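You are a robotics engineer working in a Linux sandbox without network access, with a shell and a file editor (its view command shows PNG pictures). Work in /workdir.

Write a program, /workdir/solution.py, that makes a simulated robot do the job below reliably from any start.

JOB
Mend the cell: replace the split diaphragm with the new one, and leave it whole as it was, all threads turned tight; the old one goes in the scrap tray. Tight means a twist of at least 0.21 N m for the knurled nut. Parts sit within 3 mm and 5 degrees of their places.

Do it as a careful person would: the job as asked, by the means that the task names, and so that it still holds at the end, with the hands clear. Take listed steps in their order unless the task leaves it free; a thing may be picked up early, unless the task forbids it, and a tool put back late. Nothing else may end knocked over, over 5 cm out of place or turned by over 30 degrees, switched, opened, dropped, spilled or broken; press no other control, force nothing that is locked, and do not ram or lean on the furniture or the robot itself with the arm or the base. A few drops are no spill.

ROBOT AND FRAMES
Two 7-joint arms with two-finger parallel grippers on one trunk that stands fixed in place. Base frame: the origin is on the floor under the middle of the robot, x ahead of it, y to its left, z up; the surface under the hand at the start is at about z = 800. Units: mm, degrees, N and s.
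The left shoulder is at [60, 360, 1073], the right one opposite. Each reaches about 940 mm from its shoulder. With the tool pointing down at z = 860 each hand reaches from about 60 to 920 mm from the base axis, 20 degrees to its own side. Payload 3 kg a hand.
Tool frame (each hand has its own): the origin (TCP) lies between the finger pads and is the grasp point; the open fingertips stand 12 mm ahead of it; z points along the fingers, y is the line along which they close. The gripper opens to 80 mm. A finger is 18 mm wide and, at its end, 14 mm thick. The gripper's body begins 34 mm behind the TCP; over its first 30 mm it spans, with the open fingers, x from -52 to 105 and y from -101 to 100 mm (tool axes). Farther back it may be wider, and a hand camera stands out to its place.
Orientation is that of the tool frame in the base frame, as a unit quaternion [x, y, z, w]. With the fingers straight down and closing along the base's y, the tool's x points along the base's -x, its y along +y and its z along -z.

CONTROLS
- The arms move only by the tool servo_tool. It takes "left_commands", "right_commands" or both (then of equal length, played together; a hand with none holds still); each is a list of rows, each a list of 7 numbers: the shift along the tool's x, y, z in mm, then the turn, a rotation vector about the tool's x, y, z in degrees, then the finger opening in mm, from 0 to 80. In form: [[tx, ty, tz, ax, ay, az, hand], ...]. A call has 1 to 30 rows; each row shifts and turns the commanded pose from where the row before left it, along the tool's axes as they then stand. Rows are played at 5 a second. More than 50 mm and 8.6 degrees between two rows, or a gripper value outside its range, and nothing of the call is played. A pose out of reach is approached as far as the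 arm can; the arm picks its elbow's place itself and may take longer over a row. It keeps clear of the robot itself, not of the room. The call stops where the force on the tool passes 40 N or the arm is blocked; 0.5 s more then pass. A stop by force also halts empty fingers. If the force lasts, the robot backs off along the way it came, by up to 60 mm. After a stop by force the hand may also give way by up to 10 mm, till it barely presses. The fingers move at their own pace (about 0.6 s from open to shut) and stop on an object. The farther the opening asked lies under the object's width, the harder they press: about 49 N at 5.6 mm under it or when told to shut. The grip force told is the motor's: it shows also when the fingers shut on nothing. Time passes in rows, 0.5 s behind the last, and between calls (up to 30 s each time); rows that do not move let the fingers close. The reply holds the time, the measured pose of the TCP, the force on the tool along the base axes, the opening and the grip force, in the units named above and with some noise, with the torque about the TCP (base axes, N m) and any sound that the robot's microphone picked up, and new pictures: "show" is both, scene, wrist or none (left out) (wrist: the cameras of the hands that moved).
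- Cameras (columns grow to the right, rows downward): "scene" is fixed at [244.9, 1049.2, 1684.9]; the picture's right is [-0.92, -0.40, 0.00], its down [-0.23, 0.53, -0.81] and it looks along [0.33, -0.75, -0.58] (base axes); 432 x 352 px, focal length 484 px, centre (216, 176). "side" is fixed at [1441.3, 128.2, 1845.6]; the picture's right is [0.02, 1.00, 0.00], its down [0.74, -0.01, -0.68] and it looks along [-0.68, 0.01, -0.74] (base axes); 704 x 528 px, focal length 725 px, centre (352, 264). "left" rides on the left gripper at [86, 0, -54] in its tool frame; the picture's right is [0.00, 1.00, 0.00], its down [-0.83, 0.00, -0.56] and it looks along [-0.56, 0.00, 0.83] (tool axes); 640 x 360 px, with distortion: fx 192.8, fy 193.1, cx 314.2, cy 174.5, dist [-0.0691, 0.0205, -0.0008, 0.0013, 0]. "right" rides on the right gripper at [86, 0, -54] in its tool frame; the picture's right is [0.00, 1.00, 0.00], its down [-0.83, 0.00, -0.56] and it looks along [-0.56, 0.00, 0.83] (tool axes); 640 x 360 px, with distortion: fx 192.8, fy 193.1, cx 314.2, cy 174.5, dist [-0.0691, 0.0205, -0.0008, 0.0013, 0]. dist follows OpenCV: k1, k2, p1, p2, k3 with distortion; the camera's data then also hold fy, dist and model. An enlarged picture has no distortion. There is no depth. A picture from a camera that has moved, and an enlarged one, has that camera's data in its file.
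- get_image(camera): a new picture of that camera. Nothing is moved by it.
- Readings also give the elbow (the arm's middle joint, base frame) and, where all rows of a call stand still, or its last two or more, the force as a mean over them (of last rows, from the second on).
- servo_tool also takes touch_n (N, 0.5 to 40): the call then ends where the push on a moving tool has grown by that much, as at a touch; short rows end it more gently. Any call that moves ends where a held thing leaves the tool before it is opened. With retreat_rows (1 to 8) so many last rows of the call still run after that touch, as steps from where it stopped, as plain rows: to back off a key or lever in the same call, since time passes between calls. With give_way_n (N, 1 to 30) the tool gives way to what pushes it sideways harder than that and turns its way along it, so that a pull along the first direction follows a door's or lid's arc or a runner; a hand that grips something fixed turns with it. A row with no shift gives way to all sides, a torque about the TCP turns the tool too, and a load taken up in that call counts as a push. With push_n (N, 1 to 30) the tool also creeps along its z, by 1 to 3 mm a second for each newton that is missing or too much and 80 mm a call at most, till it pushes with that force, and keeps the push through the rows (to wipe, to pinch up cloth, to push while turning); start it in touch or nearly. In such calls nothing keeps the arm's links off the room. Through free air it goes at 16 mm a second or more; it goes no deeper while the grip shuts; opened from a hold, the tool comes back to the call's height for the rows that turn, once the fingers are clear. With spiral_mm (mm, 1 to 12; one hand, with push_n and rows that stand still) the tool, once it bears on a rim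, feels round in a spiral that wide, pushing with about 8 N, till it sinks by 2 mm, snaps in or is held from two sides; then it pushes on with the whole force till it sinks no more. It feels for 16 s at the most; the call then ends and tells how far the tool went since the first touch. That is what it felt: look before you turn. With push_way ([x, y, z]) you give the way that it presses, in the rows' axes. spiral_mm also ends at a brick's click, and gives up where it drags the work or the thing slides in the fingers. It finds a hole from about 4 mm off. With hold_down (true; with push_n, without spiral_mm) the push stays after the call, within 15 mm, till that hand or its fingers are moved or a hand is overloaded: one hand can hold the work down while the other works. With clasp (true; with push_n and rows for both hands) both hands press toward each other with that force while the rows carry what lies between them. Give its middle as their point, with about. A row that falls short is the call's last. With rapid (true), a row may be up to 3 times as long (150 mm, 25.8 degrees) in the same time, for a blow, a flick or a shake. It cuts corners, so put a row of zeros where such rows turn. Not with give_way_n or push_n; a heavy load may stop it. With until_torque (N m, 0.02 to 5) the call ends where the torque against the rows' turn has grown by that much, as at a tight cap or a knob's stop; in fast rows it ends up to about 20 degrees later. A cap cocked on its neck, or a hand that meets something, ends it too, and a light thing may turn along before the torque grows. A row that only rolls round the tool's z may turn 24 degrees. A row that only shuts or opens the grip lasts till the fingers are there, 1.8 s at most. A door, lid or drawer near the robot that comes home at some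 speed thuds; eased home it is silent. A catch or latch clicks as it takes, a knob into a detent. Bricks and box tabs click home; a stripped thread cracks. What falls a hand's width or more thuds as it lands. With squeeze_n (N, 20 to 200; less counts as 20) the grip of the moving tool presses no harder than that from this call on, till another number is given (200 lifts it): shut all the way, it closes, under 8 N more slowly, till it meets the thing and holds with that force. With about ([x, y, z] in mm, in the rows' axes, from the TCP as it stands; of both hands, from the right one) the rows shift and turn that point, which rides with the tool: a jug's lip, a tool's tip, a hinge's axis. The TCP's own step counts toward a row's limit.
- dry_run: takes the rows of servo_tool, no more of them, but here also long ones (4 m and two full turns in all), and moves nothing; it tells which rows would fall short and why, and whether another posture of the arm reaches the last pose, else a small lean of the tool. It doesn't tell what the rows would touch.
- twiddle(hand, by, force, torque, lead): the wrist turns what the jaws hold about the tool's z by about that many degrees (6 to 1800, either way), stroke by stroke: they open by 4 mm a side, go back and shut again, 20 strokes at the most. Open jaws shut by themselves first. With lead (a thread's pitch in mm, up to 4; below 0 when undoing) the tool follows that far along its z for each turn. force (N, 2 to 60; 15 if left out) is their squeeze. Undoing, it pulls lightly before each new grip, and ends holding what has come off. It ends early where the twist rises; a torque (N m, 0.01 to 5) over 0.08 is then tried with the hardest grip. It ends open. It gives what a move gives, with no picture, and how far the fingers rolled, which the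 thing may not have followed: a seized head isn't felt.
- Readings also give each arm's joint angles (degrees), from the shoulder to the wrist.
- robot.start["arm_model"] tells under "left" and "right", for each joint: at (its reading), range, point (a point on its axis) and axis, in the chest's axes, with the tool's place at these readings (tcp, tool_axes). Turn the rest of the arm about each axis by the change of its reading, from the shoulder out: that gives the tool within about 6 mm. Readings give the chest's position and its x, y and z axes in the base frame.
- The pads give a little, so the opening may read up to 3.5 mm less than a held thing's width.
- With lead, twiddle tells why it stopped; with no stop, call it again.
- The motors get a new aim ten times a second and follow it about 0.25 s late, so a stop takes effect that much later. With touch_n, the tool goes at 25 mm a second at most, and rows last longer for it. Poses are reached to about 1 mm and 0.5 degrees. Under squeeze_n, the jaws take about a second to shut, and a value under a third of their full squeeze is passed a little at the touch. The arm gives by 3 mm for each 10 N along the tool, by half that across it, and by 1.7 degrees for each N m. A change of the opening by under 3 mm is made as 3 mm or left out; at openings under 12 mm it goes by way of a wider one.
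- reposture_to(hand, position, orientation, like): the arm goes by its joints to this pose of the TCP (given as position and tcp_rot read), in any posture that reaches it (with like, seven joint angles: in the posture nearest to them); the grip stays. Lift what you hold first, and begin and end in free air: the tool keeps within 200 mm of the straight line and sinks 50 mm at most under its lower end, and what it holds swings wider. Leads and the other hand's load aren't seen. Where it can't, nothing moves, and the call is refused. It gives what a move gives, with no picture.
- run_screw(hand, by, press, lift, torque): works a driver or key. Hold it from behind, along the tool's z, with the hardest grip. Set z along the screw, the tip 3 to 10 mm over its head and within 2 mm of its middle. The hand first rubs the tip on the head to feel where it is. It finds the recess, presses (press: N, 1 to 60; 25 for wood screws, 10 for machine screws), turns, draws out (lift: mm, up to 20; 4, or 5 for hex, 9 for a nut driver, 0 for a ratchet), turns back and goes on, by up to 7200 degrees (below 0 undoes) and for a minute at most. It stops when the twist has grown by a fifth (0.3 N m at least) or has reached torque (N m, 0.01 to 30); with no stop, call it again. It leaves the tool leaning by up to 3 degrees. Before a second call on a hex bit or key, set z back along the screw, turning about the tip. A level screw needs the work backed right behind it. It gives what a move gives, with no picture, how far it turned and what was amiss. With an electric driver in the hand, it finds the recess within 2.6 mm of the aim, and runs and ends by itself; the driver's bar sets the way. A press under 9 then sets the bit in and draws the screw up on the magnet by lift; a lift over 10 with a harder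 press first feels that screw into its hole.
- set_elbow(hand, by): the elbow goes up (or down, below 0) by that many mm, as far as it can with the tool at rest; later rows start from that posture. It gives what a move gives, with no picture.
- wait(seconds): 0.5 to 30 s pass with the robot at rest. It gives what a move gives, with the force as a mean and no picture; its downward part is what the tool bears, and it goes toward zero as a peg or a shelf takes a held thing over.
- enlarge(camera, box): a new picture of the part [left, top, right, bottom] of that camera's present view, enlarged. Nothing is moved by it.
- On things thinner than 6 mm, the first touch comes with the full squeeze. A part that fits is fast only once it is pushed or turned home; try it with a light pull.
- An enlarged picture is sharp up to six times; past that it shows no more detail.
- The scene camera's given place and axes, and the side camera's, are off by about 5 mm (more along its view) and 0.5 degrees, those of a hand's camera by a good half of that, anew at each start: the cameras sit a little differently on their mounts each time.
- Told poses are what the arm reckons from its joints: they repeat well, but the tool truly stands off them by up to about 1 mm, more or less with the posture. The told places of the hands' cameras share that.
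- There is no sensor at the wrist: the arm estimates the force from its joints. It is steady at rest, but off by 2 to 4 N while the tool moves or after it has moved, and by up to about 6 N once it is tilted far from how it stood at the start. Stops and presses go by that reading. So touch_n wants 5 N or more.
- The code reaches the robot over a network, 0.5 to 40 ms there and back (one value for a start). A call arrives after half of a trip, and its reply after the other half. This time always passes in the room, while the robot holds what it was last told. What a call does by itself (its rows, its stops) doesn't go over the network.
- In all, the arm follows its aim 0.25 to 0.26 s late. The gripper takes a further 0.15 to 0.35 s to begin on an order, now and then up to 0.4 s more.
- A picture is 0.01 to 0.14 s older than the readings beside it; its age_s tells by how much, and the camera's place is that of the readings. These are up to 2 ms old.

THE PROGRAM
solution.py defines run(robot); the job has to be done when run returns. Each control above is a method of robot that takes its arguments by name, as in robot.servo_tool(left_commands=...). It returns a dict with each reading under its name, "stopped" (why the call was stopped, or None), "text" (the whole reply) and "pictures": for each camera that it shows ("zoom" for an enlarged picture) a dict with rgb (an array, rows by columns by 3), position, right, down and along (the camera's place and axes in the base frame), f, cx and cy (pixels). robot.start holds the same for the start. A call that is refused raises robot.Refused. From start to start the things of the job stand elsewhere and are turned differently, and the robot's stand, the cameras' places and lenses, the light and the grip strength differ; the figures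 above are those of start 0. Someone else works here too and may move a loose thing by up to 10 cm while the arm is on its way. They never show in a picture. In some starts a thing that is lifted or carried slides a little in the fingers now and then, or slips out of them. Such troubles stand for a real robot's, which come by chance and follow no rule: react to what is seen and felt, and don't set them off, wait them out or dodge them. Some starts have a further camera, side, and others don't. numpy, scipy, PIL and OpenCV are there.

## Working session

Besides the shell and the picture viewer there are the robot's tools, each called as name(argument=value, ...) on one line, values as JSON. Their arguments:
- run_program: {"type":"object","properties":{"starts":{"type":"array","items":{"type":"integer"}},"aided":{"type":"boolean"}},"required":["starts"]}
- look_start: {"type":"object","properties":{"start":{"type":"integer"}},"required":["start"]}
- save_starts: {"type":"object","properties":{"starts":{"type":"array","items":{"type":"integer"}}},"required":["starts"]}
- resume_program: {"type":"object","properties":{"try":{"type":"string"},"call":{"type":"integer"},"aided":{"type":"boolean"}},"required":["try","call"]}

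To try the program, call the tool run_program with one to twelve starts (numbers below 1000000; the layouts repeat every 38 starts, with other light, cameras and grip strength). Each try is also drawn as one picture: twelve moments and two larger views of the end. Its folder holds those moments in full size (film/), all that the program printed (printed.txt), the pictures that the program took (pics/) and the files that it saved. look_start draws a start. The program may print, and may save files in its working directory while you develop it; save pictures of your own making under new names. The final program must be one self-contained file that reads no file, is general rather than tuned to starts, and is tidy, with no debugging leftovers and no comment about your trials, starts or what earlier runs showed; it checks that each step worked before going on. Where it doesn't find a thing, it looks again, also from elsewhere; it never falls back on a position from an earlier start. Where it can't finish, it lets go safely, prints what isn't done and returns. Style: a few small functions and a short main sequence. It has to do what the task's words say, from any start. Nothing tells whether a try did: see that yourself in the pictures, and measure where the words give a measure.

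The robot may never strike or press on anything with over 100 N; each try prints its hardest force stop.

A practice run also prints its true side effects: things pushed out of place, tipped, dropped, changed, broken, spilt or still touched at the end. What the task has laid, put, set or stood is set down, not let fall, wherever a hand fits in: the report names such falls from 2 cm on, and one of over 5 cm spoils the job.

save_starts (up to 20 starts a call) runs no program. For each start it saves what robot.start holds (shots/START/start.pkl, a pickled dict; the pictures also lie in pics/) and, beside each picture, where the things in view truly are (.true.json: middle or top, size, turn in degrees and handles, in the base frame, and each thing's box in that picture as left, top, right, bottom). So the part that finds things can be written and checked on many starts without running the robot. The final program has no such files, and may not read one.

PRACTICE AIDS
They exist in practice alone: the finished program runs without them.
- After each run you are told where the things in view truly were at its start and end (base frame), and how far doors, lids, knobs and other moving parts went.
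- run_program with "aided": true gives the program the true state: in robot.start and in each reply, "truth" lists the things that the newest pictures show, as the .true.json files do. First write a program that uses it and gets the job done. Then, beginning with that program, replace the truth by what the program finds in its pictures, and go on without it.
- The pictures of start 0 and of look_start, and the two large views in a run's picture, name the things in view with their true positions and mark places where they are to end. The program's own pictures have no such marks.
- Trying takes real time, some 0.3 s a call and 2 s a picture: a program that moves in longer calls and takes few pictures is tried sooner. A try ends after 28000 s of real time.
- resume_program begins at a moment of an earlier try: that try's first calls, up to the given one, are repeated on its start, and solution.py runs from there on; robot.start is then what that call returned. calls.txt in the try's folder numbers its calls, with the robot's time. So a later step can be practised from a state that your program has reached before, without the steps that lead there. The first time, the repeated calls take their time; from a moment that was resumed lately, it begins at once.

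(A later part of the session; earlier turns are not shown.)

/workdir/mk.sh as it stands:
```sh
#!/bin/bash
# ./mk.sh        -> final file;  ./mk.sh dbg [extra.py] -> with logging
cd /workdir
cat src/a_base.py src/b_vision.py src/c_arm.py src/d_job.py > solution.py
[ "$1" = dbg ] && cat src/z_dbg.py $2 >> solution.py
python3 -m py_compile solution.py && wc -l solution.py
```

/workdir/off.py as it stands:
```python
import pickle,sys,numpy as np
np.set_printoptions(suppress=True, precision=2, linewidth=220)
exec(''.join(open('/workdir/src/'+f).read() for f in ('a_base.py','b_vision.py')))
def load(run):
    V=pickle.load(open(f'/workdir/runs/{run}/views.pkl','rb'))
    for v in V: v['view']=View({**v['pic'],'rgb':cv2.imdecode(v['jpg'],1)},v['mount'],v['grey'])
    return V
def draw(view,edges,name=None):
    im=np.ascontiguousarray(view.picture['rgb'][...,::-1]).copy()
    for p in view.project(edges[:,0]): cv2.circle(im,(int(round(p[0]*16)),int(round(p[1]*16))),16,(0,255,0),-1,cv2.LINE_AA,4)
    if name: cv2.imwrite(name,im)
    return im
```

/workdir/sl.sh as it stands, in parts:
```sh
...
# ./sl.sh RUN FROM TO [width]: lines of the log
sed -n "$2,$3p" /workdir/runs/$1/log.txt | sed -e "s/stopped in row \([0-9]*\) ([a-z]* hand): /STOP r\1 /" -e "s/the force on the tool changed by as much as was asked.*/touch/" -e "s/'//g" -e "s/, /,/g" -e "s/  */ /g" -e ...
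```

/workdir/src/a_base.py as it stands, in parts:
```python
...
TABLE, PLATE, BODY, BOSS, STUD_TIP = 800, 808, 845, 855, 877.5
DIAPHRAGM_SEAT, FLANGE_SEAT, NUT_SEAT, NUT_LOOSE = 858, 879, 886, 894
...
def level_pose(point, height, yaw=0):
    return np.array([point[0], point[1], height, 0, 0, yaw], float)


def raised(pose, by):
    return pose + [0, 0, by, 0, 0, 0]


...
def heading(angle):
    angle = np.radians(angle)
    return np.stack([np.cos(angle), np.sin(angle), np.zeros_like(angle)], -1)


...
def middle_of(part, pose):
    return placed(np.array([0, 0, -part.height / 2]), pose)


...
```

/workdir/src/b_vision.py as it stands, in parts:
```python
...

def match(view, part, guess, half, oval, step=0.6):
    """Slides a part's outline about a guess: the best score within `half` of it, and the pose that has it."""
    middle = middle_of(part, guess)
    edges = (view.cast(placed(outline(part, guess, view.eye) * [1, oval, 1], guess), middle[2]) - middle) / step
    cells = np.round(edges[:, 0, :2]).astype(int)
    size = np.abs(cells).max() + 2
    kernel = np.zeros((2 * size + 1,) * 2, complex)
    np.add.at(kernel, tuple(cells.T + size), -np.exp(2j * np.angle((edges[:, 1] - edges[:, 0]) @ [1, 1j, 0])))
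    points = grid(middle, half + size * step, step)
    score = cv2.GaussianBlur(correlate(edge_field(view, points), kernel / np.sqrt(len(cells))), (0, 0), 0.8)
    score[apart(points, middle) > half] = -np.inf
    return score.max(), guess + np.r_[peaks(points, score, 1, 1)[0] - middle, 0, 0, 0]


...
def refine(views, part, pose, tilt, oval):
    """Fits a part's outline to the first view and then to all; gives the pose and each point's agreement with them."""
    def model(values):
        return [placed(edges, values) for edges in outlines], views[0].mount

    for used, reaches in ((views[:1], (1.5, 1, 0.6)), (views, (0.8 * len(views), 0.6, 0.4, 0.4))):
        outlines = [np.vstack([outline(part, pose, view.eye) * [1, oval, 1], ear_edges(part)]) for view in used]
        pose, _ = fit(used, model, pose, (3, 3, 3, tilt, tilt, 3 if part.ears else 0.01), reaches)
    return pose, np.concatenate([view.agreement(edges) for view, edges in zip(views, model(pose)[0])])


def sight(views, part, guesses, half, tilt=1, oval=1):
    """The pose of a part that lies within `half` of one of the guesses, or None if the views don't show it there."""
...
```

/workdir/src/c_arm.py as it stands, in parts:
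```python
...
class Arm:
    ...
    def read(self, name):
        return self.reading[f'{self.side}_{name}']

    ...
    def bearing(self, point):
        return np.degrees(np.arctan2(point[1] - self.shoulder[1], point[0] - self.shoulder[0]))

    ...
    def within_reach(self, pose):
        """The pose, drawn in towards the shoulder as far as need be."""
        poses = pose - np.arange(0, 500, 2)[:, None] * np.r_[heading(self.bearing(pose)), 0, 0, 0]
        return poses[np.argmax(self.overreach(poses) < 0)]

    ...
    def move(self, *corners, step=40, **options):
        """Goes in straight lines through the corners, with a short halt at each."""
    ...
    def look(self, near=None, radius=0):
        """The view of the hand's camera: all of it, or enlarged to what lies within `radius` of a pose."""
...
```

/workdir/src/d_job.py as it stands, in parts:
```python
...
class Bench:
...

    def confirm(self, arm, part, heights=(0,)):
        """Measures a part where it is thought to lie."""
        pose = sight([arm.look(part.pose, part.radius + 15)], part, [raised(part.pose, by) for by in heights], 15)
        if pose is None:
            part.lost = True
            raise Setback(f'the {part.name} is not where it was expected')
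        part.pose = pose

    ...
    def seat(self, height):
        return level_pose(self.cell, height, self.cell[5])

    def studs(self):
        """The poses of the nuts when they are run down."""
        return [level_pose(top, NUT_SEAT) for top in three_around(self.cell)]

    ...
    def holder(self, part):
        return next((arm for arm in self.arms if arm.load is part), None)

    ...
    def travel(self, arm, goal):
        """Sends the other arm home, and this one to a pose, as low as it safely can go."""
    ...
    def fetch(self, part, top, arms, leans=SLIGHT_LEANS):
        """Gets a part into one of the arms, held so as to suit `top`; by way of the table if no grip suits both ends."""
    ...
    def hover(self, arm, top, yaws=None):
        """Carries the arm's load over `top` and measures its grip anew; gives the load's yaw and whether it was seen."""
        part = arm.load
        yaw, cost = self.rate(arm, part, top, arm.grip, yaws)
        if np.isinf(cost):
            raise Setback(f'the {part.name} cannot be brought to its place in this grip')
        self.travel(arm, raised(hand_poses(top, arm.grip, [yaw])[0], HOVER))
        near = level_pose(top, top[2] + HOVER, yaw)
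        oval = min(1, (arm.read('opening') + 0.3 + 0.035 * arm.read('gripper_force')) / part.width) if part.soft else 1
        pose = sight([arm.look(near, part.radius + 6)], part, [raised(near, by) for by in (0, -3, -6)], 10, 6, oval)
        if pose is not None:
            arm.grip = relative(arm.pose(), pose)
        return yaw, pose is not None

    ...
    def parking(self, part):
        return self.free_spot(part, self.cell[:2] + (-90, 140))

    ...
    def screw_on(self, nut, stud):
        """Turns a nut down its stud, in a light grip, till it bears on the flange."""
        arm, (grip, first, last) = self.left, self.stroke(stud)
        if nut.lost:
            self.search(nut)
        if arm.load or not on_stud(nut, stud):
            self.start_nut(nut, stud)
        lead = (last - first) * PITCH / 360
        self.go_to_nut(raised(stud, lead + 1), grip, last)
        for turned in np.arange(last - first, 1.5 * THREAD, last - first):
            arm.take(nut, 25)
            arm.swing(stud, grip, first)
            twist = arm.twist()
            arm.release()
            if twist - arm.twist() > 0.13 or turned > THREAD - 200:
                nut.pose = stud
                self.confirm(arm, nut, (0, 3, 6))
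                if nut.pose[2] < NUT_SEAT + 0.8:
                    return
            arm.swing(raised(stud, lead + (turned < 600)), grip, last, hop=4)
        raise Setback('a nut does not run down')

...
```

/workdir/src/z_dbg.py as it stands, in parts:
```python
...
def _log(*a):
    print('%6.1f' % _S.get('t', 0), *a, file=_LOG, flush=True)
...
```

```bash
cd /workdir && python3 - <<'E'
b=open('src/b_vision.py').read()
b=b.replace('''def match(view, part, guess, half, oval, step=0.6):''','''def match(view, part, guess, half, oval):''').replace('''    middle = middle_of(part, guess)
    edges = (view''','''    middle, step = middle_of(part, guess), part.width / 48
    edges = (view''').replace("(views[:1], (1.5, 1, 0.6))","(views[:1], (part.width / 20, 1.2, 0.7))")
open('src/b_vision.py','w').write(b)
E
python3 reg.py | grep -v "search\|^0.*flange" | cut -c1-200
```

```text
('flange', 'confirm', True) 63 agree [0.56 0.59 0.74 0.83 0.85] |d| 50% [0.03 0.02 0.02 0.04 0.02 0.01] 95% [0.05 0.05 0.05 0.11 0.05 0.06] 0.15s
('flange', 'hand', True) 31 agree [0.44 0.54 0.73 0.78 0.79] |d| 50% [0.02 0.02 0.01 0.03 0.01 0.01] 95% [0.05 0.09 0.03 0.15 0.05 0.13] 0.31s
('new diaphragm', 'confirm', False) 5 agree [0.03 0.05 0.16 0.54 0.62] |d| 50% [3.68 0.94 0.66 0.09 0.12 0.  ] 95% [17.36 24.73  2.42  0.13  0.33  0.  ] 0.05s
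('new diaphragm', 'confirm', True) 45 agree [0.52 0.62 0.89 0.97 0.98] |d| 50% [0.04 0.03 0.12 0.1  0.16 0.  ] 95% [2.27 0.47 3.2  0.42 0.6  0.  ] 0.05s
('new diaphragm', 'hand', True) 24 agree [0.75 0.8  0.88 0.97 0.98] |d| 50% [0.03 0.02 0.03 0.03 0.07 0.  ] 95% [3.98 1.69 3.4  0.39 2.7  0.  ] 0.10s
('nut', 'confirm', False) 2 agree [0.52 0.53 0.6  0.67 0.68] |d| 50% [1.22 0.5  2.02 0.59 0.57 0.  ] 95% [2.3  0.9  3.76 0.65 0.89 0.  ] 0.07s
('nut', 'confirm', True) 182 agree [0.52 0.8  0.86 0.92 0.95] |d| 50% [0.04 0.02 0.05 0.08 0.05 0.  ] 95% [0.15 0.1  0.21 0.3  0.21 0.  ] 0.07s
('nut', 'hand', True) 94 agree [0.46 0.77 0.83 0.87 0.88] |d| 50% [0.05 0.03 0.05 0.04 0.05 0.  ] 95% [0.2  0.19 0.15 0.13 0.15 0.  ] 0.14s
('split diaphragm', 'confirm', True) 42 agree [0.68 0.75 0.86 0.91 0.92] |d| 50% [0.06 0.06 0.2  0.16 0.16 0.  ] 95% [0.23 0.31 0.69 0.49 0.7  0.  ] 0.05s
('split diaphragm', 'hand', True) 16 agree [0.88 0.89 0.91 0.94 0.95] |d| 50% [0.03 0.03 0.04 0.02 0.05 0.  ] 95% [0.15 0.16 0.2  0.13 0.22 0.  ] 0.10s
016_start13 232 ('new diaphragm', 'hand', True) ag 0.75 q 0.59 [-4.62  1.98  3.95 -0.44  3.11  0.  ] [697.4  103.21 897.37   1.1    0.95  -4.07]
016_start2 223 ('new diaphragm', 'confirm', True) ag 0.62 q 0.59 [ 5.08  0.99 -4.39  0.04  0.83  0.  ] [760.42 223.27 856.59  -0.02   0.72   6.84]
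016_start2 226 ('new diaphragm', 'confirm', False) ag 0.62 q 0.54 [ 0.51  0.33 -0.66  0.07 -0.35 -0.  ] [757.89 223.05 858.67   0.13   0.08   6.84]
016_start2 232 ('new diaphragm', 'confirm', True) ag 0.57 q 0.64 [ 1.94 -0.49 -1.97  0.01 -0.   -0.  ] [760.03 223.61 856.97   0.01   0.55   6.84]
016_start20 201 ('new diaphragm', 'confirm', True) ag 0.88 q 0.62 [ 1.68  3.48 -3.75 -0.6   0.54  0.  ] [684.68 109.12 810.97  -0.56   0.13   2.6 ]
018_start47 239 ('split diaphragm', 'confirm', True) ag 0.68 q 0.81 [ 5.68  5.77 -6.71  0.36  1.22 -0.  ] [ 718.16 -277.    808.11    0.2     1.31   48.67]
018_start47 387 ('nut', 'confirm', True) ag 0.78 q 0.75 [ 1.71 -0.51 -2.01 -0.32 -1.11 -0.  ] [803.32  41.62 886.55   0.21   0.3   -0.  ]
018_start50 220 ('new diaphragm', 'confirm', True) ag 0.52 q 0.55 [-0.39 -0.38  0.74  0.04  0.51 -0.  ] [638.85  67.3  851.37  -0.03   0.68   2.58]
018_start50 227 ('new diaphragm', 'hand', True) ag 0.88 q 0.58 [-7.4   2.09  7.19  3.14  4.45  0.  ] [626.9   65.52 900.9   -0.12   8.34   2.76]
018_start50 234 ('new diaphragm', 'confirm', True) ag 0.64 q 0.74 [-4.45  0.38  3.5  -0.72 -0.91  0.  ] [631.52  66.69 861.9   -0.81  -0.86   2.76]
018_start50 237 ('new diaphragm', 'confirm', True) ag 0.72 q 0.68 [-2.35  0.12  1.99 -0.44 -0.62 -0.  ] [631.36  66.28 862.01  -0.57  -0.96   2.76]
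018_start74 268 ('nut', 'hand', True) ag 0.46 q 0.61 [-0.08 -0.2   0.13  0.04  0.15  0.  ] [711.72  14.85 928.92  -0.04   0.01  59.06]
018_start74 276 ('nut', 'confirm', False) ag 0.68 q 0.41 [-2.42  0.94 -3.95  0.65  0.22  0.  ] [713.44  13.75 888.75   0.77   0.11   0.  ]
018_start74 306 ('nut', 'confirm', False) ag 0.52 q 0.53 [ 0.03 -0.06  0.09  0.53  0.92  0.  ] [708.71  15.39 886.1    0.44   1.06   0.  ]
018_start74 312 ('nut', 'confirm', True) ag 0.52 q 0.56 [-0.01  0.07  0.1  -0.29  0.66  0.  ] [708.74  15.51 885.99  -0.04   0.85   0.  ]
```

```bash
cd /workdir && python3 - <<'E'
d=open('src/d_job.py').read()
d=d.replace("def confirm(self, arm, part, heights=(0,)):","def confirm(self, arm, part, heights=(0, -2, 2)):")
d=d.replace("        pose = sight([arm.look(near, part.radius + 6)], part, [raised(near, by) for by in (0, -3, -6)], 10, 6, oval)\n",
"""        guesses = [near + [0, 0, by, 0, pitch, 0] for by in (0, -4) for pitch in (0, -8, 8)]
        pose = sight([arm.look(near, part.radius + 6)], part, guesses, 10, 6, oval)
""")
d=d.replace("self.confirm(arm, nut, (0, 3, 6))","self.confirm(arm, nut, (0, -1.5, 2, 4, 6))")
open('src/d_job.py','w').write(d)
E
cat > exp_drop.py <<'E'

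# experiment: let go of things on purpose, to practise the recovery
COUNTS = dict(nut=5, flange=0, cup=0)
def _drop(bench, part, rng, on_cell, pitch=0):
    arm = bench.holder(part)
    angle = rng.uniform(70, 250)
    place = bench.cell[:3] + (rng.uniform(30, 100) if on_cell else rng.uniform(100, 170)) * heading(angle)
    pose = arm.within_reach(level_pose(place, rng.uniform(905, 935) + 30 * bool(pitch), arm.bearing(place) + (-135 if pitch else rng.uniform(-30, 30))) + [0, 0, 0, 0, pitch, 0])
    bench.travel(arm, pose)
    arm.load, arm.gap = None, part.width + 6
    part.pose, part.lost = level_pose(pose, TABLE + part.height, pose[5] - arm.grip[5]), True
    _log('DROP', part.name, 'at', pose[:3] - np.r_[bench.cell[:2], 0])
    arm.move(pose + np.r_[75 * heading(rng.uniform(110, 250)), 0, 0, 0], step=25)
def _trials(bench, part, top, count, rng, tip=False):
    for k in range(count):
        def back(): bench.fetch(part, top, [bench.left]); _, seen = bench.hover(bench.left, bench.parking(part)); _log('BACK', part.name, seen, bench.left.grip)
        yield 'get it', back
        yield 'drop %s %d' % (part.name, k), partial(_drop, bench, part, rng, k % 2, 48 * (tip and k % 2 == 0))
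    if count: yield 'get it', back
_plan0 = _plan
def _plan(bench):
    rng = np.random.default_rng(int(bench.right.aim[0] * 1000 + bench.left.grey.sum() * 77))
    steps = _plan0(bench)
    for k, (name, step) in enumerate(steps):
        if k == 3:
            yield from _trials(bench, bench.nuts[0], level_pose(bench.studs()[0], NUT_LOOSE), COUNTS['nut'], rng)
            if not COUNTS['cup']: yield name, step; return
        if name == 'lift the flange off': yield from _trials(bench, bench.flange, bench.seat(FLANGE_SEAT), COUNTS['flange'], rng)
        if name == 'fit the new diaphragm':
            yield from _trials(bench, bench.new, bench.seat(DIAPHRAGM_SEAT), COUNTS['cup'], rng, True)
            yield name, step; return
        yield name, step
E
./mk.sh dbg exp_drop.py
```

```text
1294 solution.py
```

run_program(starts=[0,5,13,23], aided=true)

```text
start 0: the program ran to its end; ended at 43 s after 27 calls; force stops 0; side effects: none; picture: runs/019_start0/film.png
truly, at the start (base frame, mm): new diaphragm middle [762.0, 31.0, 805.0], turned 168.0 degrees; clamp flange middle [742.0, 154.0, 869.0], turned -93.0 degrees; knurled nut middle [783.0, 152.0, 876.0], turned -93.0 degrees; knurled nut middle [700.0, 109.0, 876.0], turned -93.0 degrees; knurled nut middle [705.0, 203.0, 876.0], turned -93.0 degrees; split diaphragm middle [729.0, 155.0, 852.0], turned -93.0 degrees; scrap tray top [590.0, -39.0, 803.0], turned 157.0 degrees; scrap tray middle [590.0, -39.0, 815.0], turned 157.0 degrees
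truly, at the end (base frame, mm): new diaphragm middle [762.0, 31.0, 805.0], turned 168.0 degrees; clamp flange middle [742.0, 154.0, 869.0], turned -93.0 degrees; knurled nut middle [783.0, 152.0, 876.0], turned -93.0 degrees; knurled nut middle [700.0, 109.0, 876.0], turned -93.0 degrees; knurled nut middle [705.0, 203.0, 876.0], turned -93.0 degrees; split diaphragm middle [729.0, 155.0, 852.0], turned -93.0 degrees; scrap tray top [590.0, -39.0, 803.0], turned 157.0 degrees; scrap tray middle [590.0, -39.0, 815.0], turned 157.0 degrees; leaflet middle [957.0, 260.0, 933.0], turned -91.0 degrees; retest tray middle [624.0, -486.0, 817.0], turned -95.0 degrees
Traceback (most recent call last):
  File "solution.py", line 1260, in run
    try: _run(robot)
         ~~~~^^^^^^^
  File "solution.py", line 1175, in run
    persist(step)
    ~~~~~~~^^^^^^
  File "solution.py", line 1146, in persist
    return step()
  File "solution.py", line 1249, in logged
    try: return step()
                ~~~~^^
  File "solution.py", line 739, in find_surroundings
    self.search(self.new)
    ~~~~~~~~~~~^^^^^^^^^^
  File "solution.py", line 778, in search
    part.pose, part.lost = first_found(part.name, sightings()), False
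                           ~~~~~~~~~~~^^^^^^^^^^^^^^^^^^^^^^^^
  File "solution.py", line 1137, in first_found
    pose = next((pose for pose in sightings if pose is not None), None)
  File "solution.py", line 1137, in <genexpr>
    pose = next((pose for pose in sightings if pose is not None), None)
                                  ^^^^^^^^^
  File "solution.py", line 773, in sightings
    pose = self.examine(arm, part, place)
  File "solution.py", line 786, in examine
    pose = sight(views, part, tumbled(part, place), 18, tilt=8)
  File "solution.py", line 1223, in sight
    _S['refined'] = []; r = _sight(views, part, guesses, *a, **k); near = guesses[0]
                            ~~~~~~^^^^^^^^^^^^^^^^^^^^^^^^^^^^^^^
  File "solution.py", line 438, in sight
    matches = sorted((match(first[0], part, guess, half, oval) for guess in guesses), key=lambda result: -result[0])
  File "solution.py", line 438, in <genexpr>
    matches = sorted((match(first[0], part, guess, half, oval) for guess in guesses), key=lambda result: -result[0])
                      ~~~~~^^^^^^^^^^^^^^^^^^^^^^^^^^^^^^^^^^^
  File "solution.py", line 349, in match
    size = np.abs(cells).max() + 2
           ~~~~~~~~~~~~~~~~~^^
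ValueError: zero-size array to reduction operation maximum which has no identity

start 5: the program ran to its end; ended at 773 s after 331 calls; force stops 0; side effects: none; picture: runs/019_start5/film.png
truly, at the start (base frame, mm): new diaphragm middle [581.0, -31.0, 805.0], turned 121.0 degrees; clamp flange middle [730.0, 36.0, 869.0], turned -94.0 degrees; knurled nut middle [771.0, 34.0, 876.0], turned -94.0 degrees; knurled nut middle [687.0, -8.0, 876.0], turned -94.0 degrees; knurled nut middle [693.0, 86.0, 876.0], turned -94.0 degrees; split diaphragm middle [717.0, 37.0, 852.0], turned -94.0 degrees; scrap tray top [675.0, -291.0, 803.0], turned -94.0 degrees; scrap tray middle [675.0, -291.0, 815.0], turned -94.0 degrees
truly, at the end (base frame, mm): new diaphragm middle [581.0, -31.0, 805.0], turned 121.0 degrees; clamp flange middle [730.0, 36.0, 869.0], turned -94.0 degrees; knurled nut middle [627.0, 187.0, 810.0], turned 25.0 degrees; knurled nut middle [687.0, -8.0, 876.0], turned -94.0 degrees; knurled nut middle [693.0, 86.0, 876.0], turned -94.0 degrees; split diaphragm middle [717.0, 37.0, 852.0], turned -94.0 degrees; scrap tray top [675.0, -291.0, 803.0], turned -94.0 degrees; retest tray middle [604.0, -602.0, 817.0], turned -96.0 degrees
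Trying again: the right arm fell short.
The cell is mended.

start 13: the program ran to its end; ended at 240 s after 115 calls; force stops 0; side effects: none; picture: runs/019_start13/film.png
truly, at the start (base frame, mm): new diaphragm middle [828.0, -98.0, 805.0], turned 167.0 degrees; clamp flange middle [711.0, 103.0, 869.0], turned -91.0 degrees; knurled nut middle [752.0, 103.0, 876.0], turned -91.0 degrees; knurled nut middle [670.0, 57.0, 876.0], turned -91.0 degrees; knurled nut middle [671.0, 150.0, 876.0], turned -91.0 degrees; split diaphragm middle [698.0, 103.0, 852.0], turned -91.0 degrees; scrap tray top [579.0, -166.0, 803.0], turned -179.0 degrees; scrap tray middle [579.0, -166.0, 815.0], turned -179.0 degrees
truly, at the end (base frame, mm): new diaphragm middle [828.0, -98.0, 805.0], turned 167.0 degrees; clamp flange middle [711.0, 103.0, 869.0], turned -91.0 degrees; knurled nut middle [489.0, 4.0, 810.0], turned -40.0 degrees; knurled nut middle [670.0, 57.0, 876.0], turned -91.0 degrees; knurled nut middle [671.0, 150.0, 876.0], turned -91.0 degrees; split diaphragm middle [698.0, 103.0, 852.0], turned -91.0 degrees; scrap tray top [579.0, -166.0, 803.0], turned -179.0 degrees; scrap tray middle [579.0, -166.0, 815.0], turned -179.0 degrees
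truly, parts that move: lab balance tare button slides from 0 (shut) to 2 (open) mm: -0 at the start, -0 to -0 on the way, -0 at the end
Trying again: the right arm fell short.
Trying again: the right arm fell short.
Trying again: the right arm fell short.
Trying again: the right arm fell short.
Not done: get it, and all steps after it (the right arm fell short).
Traceback (most recent call last):
  File "solution.py", line 1260, in run
    try: _run(robot)
         ~~~~^^^^^^^
  File "solution.py", line 1181, in run
    bench.withdraw()
    ~~~~~~~~~~~~~~^^
  File "solution.py", line 1125, in withdraw
    self.travel(arm, arm.home)
    ~~~~~~~~~~~^^^^^^^^^^^^^^^
  File "solution.py", line 902, in travel
    mover.move(mover.within_reach(path[0]), mover.within_reach(path[-1]), end, step=25 if mover.load else 40)
    ~~~~~~~~~~^^^^^^^^^^^^^^^^^^^^^^^^^^^^^^^^^^^^^^^^^^^^^^^^^^^^^^^^^^^^^^^^^^^^^^^^^^^^^^^^^^^^^^^^^^^^^^^
  File "solution.py", line 611, in move
    return self.follow(path[1:], **options)
           ~~~~~~~~~~~^^^^^^^^^^^^^^^^^^^^^
  File "solution.py", line 601, in follow
    raise Setback(f'the {self.side} arm fell short')
<run_path>.Setback: the right arm fell short

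start 23: the program ran to its end; ended at 205 s after 99 calls; force stops 0; side effects: none; picture: runs/019_start23/film.png
truly, at the start (base frame, mm): new diaphragm middle [691.0, 99.0, 805.0], turned 112.0 degrees; clamp flange middle [636.0, 226.0, 869.0], turned -85.0 degrees; knurled nut middle [677.0, 230.0, 876.0], turned -85.0 degrees; knurled nut middle [601.0, 176.0, 876.0], turned -85.0 degrees; knurled nut middle [592.0, 269.0, 876.0], turned -85.0 degrees; split diaphragm middle [623.0, 225.0, 852.0], turned -85.0 degrees; scrap tray top [529.0, -51.0, 803.0], turned 7.0 degrees; scrap tray middle [529.0, -51.0, 815.0], turned 7.0 degrees; retest tray middle [615.0, -424.0, 817.0], turned -87.0 degrees
truly, at the end (base frame, mm): 
Trying again: the left arm fell short.
Trying again: the left arm fell short.
Trying again: the left arm fell short.
Trying again: the left arm fell short.
Not done: get it, and all steps after it (the left arm fell short).
```

```bash
cd /workdir; for s in 5 13 23; do echo "=========== $s"; grep "SIGHT\|SETBACK\|TRUTH\|DROP\|BACK\|LIKELY" runs/019_start$s/log.txt | sed -e "s/'//g" -e "s/  */ /g" | cut -c1-230; done
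```

```text
=========== 5
 35.9 LIKELY #23 new diaphragm [array([578.91, -28.76, 805.5 ]), array([979.41, 263.74, 805.5 ]), array([656.91, 22.24, 860.5 ])]
 41.9 SIGHT #27 new diaphragm 2 near [578.91 -28.76 807. ] -> OK mid [581.04 -30.06 806.25] tilt [ 1. 113.] yaw 176 q 0.95 e 11.2 rival 57 6.9 [(new diaph, [581.0, -31.0, 805.0], 0)]
 150.0 SIGHT #72 nut 1 near [626.91 187.24 855. ] -> OK mid [627.49 187.95 843.68] tilt [ 1. 37.] yaw -17 q 0.84 e 9.8 [(knurled n, [627.0, 188.0, 843.0], 1)]
 150.0 BACK nut True [-0.48 -0.43 0.43 -0.21 0.26 0.04]
 153.3 DROP nut at [-107.38 12.62 922.58]
 158.9 TRUTH [(knurled n, [591.0, 57.0, 810.0], 0), (knurled n, [687.0, -8.0, 876.0], 0), (knurled n, [693.0, 86.0, 876.0], 0)]
 158.9 LIKELY #77 nut [array([590.03, 55.86, 810. ]), array([783.53, 105.36, 810. ]), array([645.53, 115.86, 810. ])]
 165.2 SIGHT #81 nut 2 near [590.03 55.86 816. ] -> OK mid [590.49 56.73 810.12] tilt [ 0. 136.] yaw 69 q 0.91 e 14.2 rival 26 6.8 [(knurled n, [591.0, 57.0, 810.0], 0)]
 177.6 SIGHT #84 nut 1 near [590.54 56.68 820.12] -> OK mid [590.61 56.76 810.53] tilt [ 0. 135.] yaw 69 q 0.86 e 9.5 [(knurled n, [591.0, 57.0, 810.0], 0)]
 189.0 SIGHT #91 nut 1 near [626.91 187.24 855. ] -> OK mid [626.49 187.7 844.21] tilt [ 0. -22.] yaw -17 q 0.90 e 10.5 [(knurled n, [626.0, 188.0, 844.0], 0)]
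 189.0 BACK nut True [-0.29 0.01 3.09 0.12 0.05 -0.1 ]
 192.8 DROP nut at [-29.01 -26.89 931.71]
 198.2 TRUTH [(knurled n, [552.0, 193.0, 810.0], 180), (knurled n, [687.0, -8.0, 876.0], 0), (knurled n, [693.0, 86.0, 876.0], 0)]
 198.2 LIKELY #96 nut [array([551.41, 191.85, 810. ]), array([717.91, 35.85, 865. ]), array([785.41, 104.85, 810. ])]
 204.8 SIGHT #100 nut 2 near [551.41 191.85 816. ] -> OK mid [551.31 192.75 810.37] tilt [178. 8.] yaw -47 q 0.83 e 16.8 rival 0 10.5 [(knurled n, [552.0, 193.0, 810.0], 180)]
 217.4 SIGHT #103 nut 1 near [550.94 192.7 800.38] -> OK mid [549.45 193.6 811.37] tilt [178. -9.] yaw -47 q 0.60 e 8.4 [(knurled n, [552.0, 193.0, 810.0], 180)]
 243.6 TRUTH [(knurled n, [429.0, -14.0, 812.0], 59), (knurled n, [687.0, -8.0, 876.0], 0), (knurled n, [693.0, 86.0, 876.0], 0)]
 243.6 LIKELY #116 nut [array([713.5 , 88.22, 865. ]), array([800.5 , 106.22, 810. ]), array([793. , -9.28, 810. ])]
 250.7 SIGHT #120 nut 2 near [713.5 88.22 871. ] -> OK mid [692.98 85.46 876.17] tilt [ 1. -132.] yaw 7 q 0.85 e 13.1 rival 32 5.7 [(knurled n, [693.0, 86.0, 876.0], 0)]
 264.3 SIGHT #124 nut 2 near [800.5 106.22 816. ] -> NONE mid [792.76 106.29 804.65] tilt [ 26. -62.] yaw -53 q 0.30 e 4.5 rival 155 4.2 []
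 278.1 SIGHT #128 nut 2 near [793. -9.28 816. ] -> NONE mid [794.9 8.98 804.95] tilt [68. 0.] yaw 1 q 0.21 e 3.4 rival 122 3.1 []
 291.6 TRUTH [(knurled n, [429.0, -14.0, 812.0], 59), (knurled n, [687.0, -8.0, 876.0], 0), (knurled n, [693.0, 86.0, 876.0], 0)]
 291.6 LIKELY #130 nut [array([709. , -6.28, 865. ]), array([820. , 10.22, 810. ]), array([427. , -19.78, 810. ])]
 300.8 SIGHT #135 nut 2 near [709. -6.28 871. ] -> OK mid [687.39 -10.02 872.15] tilt [ 4. -31.] yaw 7 q 0.43 e 6.8 rival 45 6.1 [(knurled n, [687.0, -8.0, 876.0], 0)]
 314.8 SIGHT #139 nut 2 near [820. 10.22 816. ] -> NONE mid [808.61 15.15 804.99] tilt [ 85. 170.] yaw 171 q 0.12 e 2.4 rival 32 2.1 []
 329.3 SIGHT #143 nut 2 near [427. -19.78 816. ] -> OK mid [429.36 -14.14 812.59] tilt [ 60. 170.] yaw 172 q 0.78 e 12.2 rival 60 5.7 [(knurled n, [429.0, -14.0, 812.0], 59)]
 342.5 SIGHT #146 nut 1 near [437.85 -15.63 817.66] -> OK mid [429.94 -14.47 812.02] tilt [ 59. 170.] yaw 172 q 0.88 e 10.6 [(knurled n, [429.0, -14.0, 812.0], 59)]
 369.4 TRUTH [(knurled n, [438.0, -10.0, 810.0], 0), (knurled n, [687.0, -8.0, 876.0], 0), (knurled n, [693.0, 86.0, 876.0], 0)]
 369.4 LIKELY #160 nut [array([438.24, -10.91, 810. ]), array([813.24, 44.59, 810. ]), array([712.74, 88.09, 865. ])]
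 377.9 SIGHT #166 nut 2 near [438.24 -10.91 816. ] -> OK mid [438.09 -9.57 810. ] tilt [ 0. 107.] yaw 62 q 0.77 e 12.0 rival 26 6.7 [(knurled n, [438.0, -10.0, 810.0], 0)]
 390.4 SIGHT #170 nut 1 near [438.11 -9.65 820. ] -> OK mid [438.36 -9.68 810.51] tilt [ 0. 70.] yaw 62 q 0.92 e 10.1 [(knurled n, [438.0, -10.0, 810.0], 0)]
 404.0 SIGHT #178 nut 1 near [626.91 187.24 855. ] -> OK mid [627.3 188.71 845.27] tilt [ 0. -135.] yaw -17 q 0.91 e 10.5 [(knurled n, [627.0, 189.0, 845.0], 0)]
 404.0 BACK nut True [-0.23 -0.01 2.63 0.24 0.26 0.11]
 407.1 DROP nut at [-99.72 56.55 934.17]
 412.6 TRUTH [(knurled n, [592.0, 79.0, 810.0], 0), (knurled n, [687.0, -8.0, 876.0], 0), (knurled n, [693.0, 86.0, 876.0], 0)]
 412.6 LIKELY #183 nut [array([591.69, 78.79, 810. ]), array([719.19, 35.29, 865. ]), array([773.19, -41.21, 810. ])]
 418.2 SIGHT #187 nut 2 near [591.69 78.79 816. ] -> OK mid [591.83 79.02 809.97] tilt [ 0. 173.] yaw 97 q 0.92 e 14.2 rival 28 6.4 [(knurled n, [592.0, 79.0, 810.0], 0)]
 430.4 SIGHT #190 nut 1 near [591.89 79.02 819.97] -> OK mid [591.75 79.03 810.58] tilt [ 0. -173.] yaw 97 q 0.81 e 9.0 [(knurled n, [592.0, 79.0, 810.0], 0)]
 441.6 SIGHT #197 nut 1 near [626.91 187.24 855. ] -> OK mid [626.81 187.36 845.1 ] tilt [ 0. 98.] yaw -17 q 0.90 e 10.4 [(knurled n, [627.0, 187.0, 845.0], 0)]
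 441.6 BACK nut True [-0.51 0.26 3.7 -0.22 -0.1 -0.01]
 445.7 DROP nut at [-36.21 -90.42 906.94]
 451.7 TRUTH [(knurled n, [658.0, -34.0, 818.0], 0), (knurled n, [687.0, -8.0, 876.0], 0), (knurled n, [693.0, 86.0, 876.0], 0)]
 451.7 LIKELY #202 nut [array([662.71, -33.68, 810. ]), array([719.71, 36.82, 865. ]), array([785.71, 104.32, 810. ])]
 457.9 SIGHT #206 nut 2 near [662.71 -33.68 816. ] -> OK mid [657.84 -33.33 818.27] tilt [ 0. 73.] yaw 126 q 0.83 e 13.0 rival 27 7.3 [(knurled n, [658.0, -34.0, 818.0], 0)]
 470.7 SIGHT #209 nut 1 near [657.82 -33.38 828.27] -> OK mid [657.72 -33.74 818.31] tilt [ 0. 171.] yaw 126 q 0.89 e 10.1 [(knurled n, [658.0, -34.0, 818.0], 0)]
 483.7 SIGHT #216 nut 1 near [626.91 187.24 855. ] -> OK mid [626.99 186.15 843.67] tilt [ 0. 20.] yaw -17 q 0.89 e 10.6 [(knurled n, [627.0, 186.0, 844.0], 0)]
 483.7 BACK nut True [ -3.06 -0.03 5.64 0.03 -12.07 0.3 ]
 487.3 DROP nut at [-144.02 -1.75 930.87]
 493.3 TRUTH [(knurled n, [449.0, 167.0, 810.0], 180), (knurled n, [687.0, -8.0, 876.0], 0), (knurled n, [693.0, 86.0, 876.0], 0)]
 493.3 LIKELY #221 nut [array([448.39, 165.99, 810. ]), array([721.39, 38.49, 865. ]), array([787.39, 38.49, 810. ])]
 499.3 SIGHT #225 nut 2 near [448.39 165.99 816. ] -> OK mid [448.48 166.64 810.2 ] tilt [179. 39.] yaw -50 q 0.80 e 16.4 rival 0 10.9 [(knurled n, [449.0, 167.0, 810.0], 180)]
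 513.2 SIGHT #228 nut 1 near [448.27 166.47 800.2 ] -> OK mid [446.16 167.52 811.77] tilt [179. 25.] yaw -50 q 0.62 e 8.6 [(knurled n, [449.0, 167.0, 810.0], 180)]
 550.8 TRUTH [(knurled n, [430.0, -16.0, 812.0], 59), (knurled n, [687.0, -8.0, 876.0], 0), (knurled n, [693.0, 86.0, 876.0], 0)]
 550.8 LIKELY #245 nut [array([797.55, 106.91, 810. ]), array([791.55, -8.59, 810. ]), array([721.05, 36.41, 865. ])]
 558.6 SIGHT #249 nut 2 near [797.55 106.91 816. ] -> NONE mid [793.2 105.71 803.25] tilt [ 27. -60.] yaw -56 q 0.34 e 5.2 rival 153 4.2 []
 571.8 SIGHT #253 nut 2 near [791.55 -8.59 816. ] -> NONE mid [783.07 6.14 804.62] tilt [119. -36.] yaw -40 q 0.22 e 3.7 rival 115 3.1 []
 585.8 SIGHT #257 nut 2 near [721.05 36.41 871. ] -> NONE mid [720.29 37.52 872.4 ] tilt [69. 15.] yaw 10 q 0.35 e 5.8 rival 35 5.6 []
 598.1 TRUTH [(knurled n, [430.0, -16.0, 812.0], 59), (knurled n, [687.0, -8.0, 876.0], 0), (knurled n, [693.0, 86.0, 876.0], 0)]
 598.1 LIKELY #259 nut [array([709.05, -5.59, 865. ]), array([716.55, 91.91, 865. ]), array([829.05, 126.41, 810. ])]
 607.1 SIGHT #264 nut 2 near [709.05 -5.59 871. ] -> NONE mid [688.45 -9.71 872.36] tilt [10. -7.] yaw 4 q 0.40 e 6.2 rival 45 5.8 [(knurled n, [687.0, -8.0, 876.0], 0)]
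 619.9 SIGHT #268 nut 2 near [716.55 91.91 871. ] -> NONE mid [698.53 88.46 878.79] tilt [42. 26.] yaw 24 q 0.42 e 6.8 rival 10 5.6 [(knurled n, [693.0, 86.0, 876.0], 0)]
 633.3 SIGHT #272 nut 2 near [829.05 126.41 816. ] -> NONE mid [814.91 113.98 817.37] tilt [ 79. 176.] yaw 180 q 0.13 e 2.2 rival 109 2.0 []
 645.8 TRUTH [(knurled n, [430.0, -16.0, 812.0], 59), (knurled n, [687.0, -8.0, 876.0], 0), (knurled n, [693.0, 86.0, 876.0], 0)]
 645.8 LIKELY #274 nut [array([770.55, 138.41, 810. ]), array([428.55, -19.09, 810. ]), array([788.55, 75.41, 810. ])]
 653.7 SIGHT #278 nut 2 near [770.55 138.41 816. ] -> NONE mid [767.49 129.66 832.88] tilt [ 99. -90.] yaw 266 q 0.18 e 3.3 rival 90 3.0 []
 667.8 SIGHT #282 nut 2 near [428.55 -19.09 816. ] -> OK mid [430.47 -15.49 812.61] tilt [ 60. -173.] yaw 184 q 0.78 e 12.1 rival 152 5.7 [(knurled n, [430.0, -16.0, 812.0], 59)]
 687.3 SIGHT #286 nut 1 near [439.02 -14.43 817.68] -> OK mid [430.72 -15.67 811.99] tilt [ 59. -173.] yaw 184 q 0.88 e 10.6 [(knurled n, [430.0, -16.0, 812.0], 59)]
 712.3 SETBACK the right arm fell short
 726.0 TRUTH [(knurled n, [440.0, -12.0, 810.0], 0), (knurled n, [687.0, -8.0, 876.0], 0), (knurled n, [693.0, 86.0, 876.0], 0)]
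 726.0 LIKELY #306 nut [array([439.81, -12.24, 810. ]), array([712.81, 88.26, 865. ]), array([802.81, 107.76, 810. ])]
 733.9 SIGHT #312 nut 2 near [439.81 -12.24 816. ] -> OK mid [439.88 -11.28 810.5 ] tilt [ 1. 132.] yaw 146 q 0.92 e 14.3 rival 28 6.5 [(knurled n, [440.0, -12.0, 810.0], 0)]
 746.7 SIGHT #316 nut 1 near [439.95 -11.36 820.5 ] -> OK mid [440.02 -11.34 810.51] tilt [ 0. 81.] yaw 146 q 0.91 e 10.0 [(knurled n, [440.0, -12.0, 810.0], 0)]
 759.2 SIGHT #323 nut 1 near [626.91 187.24 855. ] -> OK mid [627.55 187.24 844.89] tilt [ 0. -123.] yaw -17 q 0.89 e 10.3 [(knurled n, [627.0, 187.0, 845.0], 0)]
 759.2 BACK nut True [-0.34 -0.17 3.61 0. 0.06 -0.02]
 761.4 SIGHT #325 nut 1 near [626.91 187.24 855. ] -> OK mid [627.05 187.21 845.21] tilt [ 0. -125.] yaw -17 q 0.88 e 10.2 [(knurled n, [627.0, 187.0, 845.0], 0)]
 768.1 SIGHT #330 nut 1 near [626.91 187.24 820. ] -> OK mid [626.58 186.99 810.64] tilt [ 0. 160.] yaw -17 q 0.84 e 9.2 [(knurled n, [627.0, 187.0, 810.0], 0)]
=========== 13
 35.0 LIKELY #23 new diaphragm [array([821.76, -96.59, 805.5 ]), array([ 943.26, -149.09, 805.5 ]), array([892.26, -39.59, 805.5 ])]
 41.7 SIGHT #27 new diaphragm 2 near [821.76 -96.59 807. ] -> OK mid [828.05 -99.06 805.49] tilt [ 1. 158.] yaw 119 q 0.98 e 12.0 rival 89 7.5 [(new diaph, [828.0, -98.0, 805.0], 0)]
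 151.2 SIGHT #72 nut 1 near [607.26 252.91 855. ] -> OK mid [607.91 252.29 843.4 ] tilt [ 1. -39.] yaw -11 q 0.80 e 9.3 [(knurled n, [608.0, 253.0, 843.0], 1)]
 151.2 BACK nut True [-0.27 -0.05 0.2 0.53 1.18 0.29]
 155.3 DROP nut at [-104.21 -80.87 911.45]
 160.6 TRUTH [(knurled n, [733.0, -204.0, 813.0], 90), (knurled n, [670.0, 57.0, 876.0], 0), (knurled n, [671.0, 150.0, 876.0], 0)]
 160.6 LIKELY #77 nut [array([699.55, 103.04, 865. ]), array([ 716.05, -199.96, 810. ]), array([761.05, 173.54, 810. ])]
 166.8 SIGHT #81 nut 2 near [699.55 103.04 871. ] -> NONE mid [695.78 102.7 877.53] tilt [ 42. -102.] yaw 261 q 0.34 e 5.6 rival 36 5.2 []
 181.1 SIGHT #85 nut 2 near [ 716.05 -199.96 816. ] -> OK mid [ 732.16 -205.2 813.03] tilt [90. 62.] yaw 68 q 0.74 e 12.5 rival 90 4.3 [(knurled n, [733.0, -204.0, 813.0], 90)]
 202.5 SIGHT #89 nut 1 near [ 727.45 -214.02 813.12] -> OK mid [ 732.51 -205.15 813.38] tilt [90. 62.] yaw 68 q 0.87 e 9.8 [(knurled n, [733.0, -204.0, 813.0], 90)]
 227.2 SETBACK the right arm fell short
 229.9 SETBACK the right arm fell short
 232.6 SETBACK the right arm fell short
 235.2 SETBACK the right arm fell short
 237.9 SETBACK the right arm fell short
=========== 23
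 35.5 LIKELY #23 new diaphragm [array([687.67, 103.9 , 805.5 ]), array([872.17, -11.6 , 805.5 ]), array([ 857.17, -224.6 , 805.5 ])]
 42.1 SIGHT #27 new diaphragm 2 near [687.67 103.9 807. ] -> OK mid [691.39 99.62 805.94] tilt [ 1. 153.] yaw 186 q 0.98 e 11.4 rival 35 7.4 [(new diaph, [691.0, 99.0, 805.0], 0)]
 150.2 SIGHT #73 nut 1 near [593.17 375.4 855. ] -> OK mid [593.54 375.96 843.53] tilt [ 0. 109.] yaw -40 q 0.85 e 9.8 [(knurled n, [593.0, 376.0, 844.0], 0)]
 150.2 BACK nut True [ 0.77 -0.23 0.67 -0.17 -0.25 -0. ]
 153.7 DROP nut at [-110.88 16.15 928.71]
 159.4 TRUTH []
 159.4 LIKELY #78 nut [array([624.79, 225.04, 865. ]), array([279.79, 265.54, 810. ]), array([692.29, 160.54, 810. ])]
 165.8 SIGHT #82 nut 2 near [624.79 225.04 871. ] -> NONE mid [623.87 224.18 875.35] tilt [37. -5.] yaw 353 q 0.41 e 6.4 rival 50 5.4 []
 181.2 SIGHT #87 nut 2 near [279.79 265.54 816. ] -> OK mid [278.03 265.38 810. ] tilt [178. -35.] yaw 13 q 0.83 e 17.1 rival 1 10.8 []
 191.8 SETBACK the left arm fell short
 194.0 SETBACK the left arm fell short
 196.1 SETBACK the left arm fell short
 198.3 SETBACK the left arm fell short
 200.4 SETBACK the left arm fell short
```

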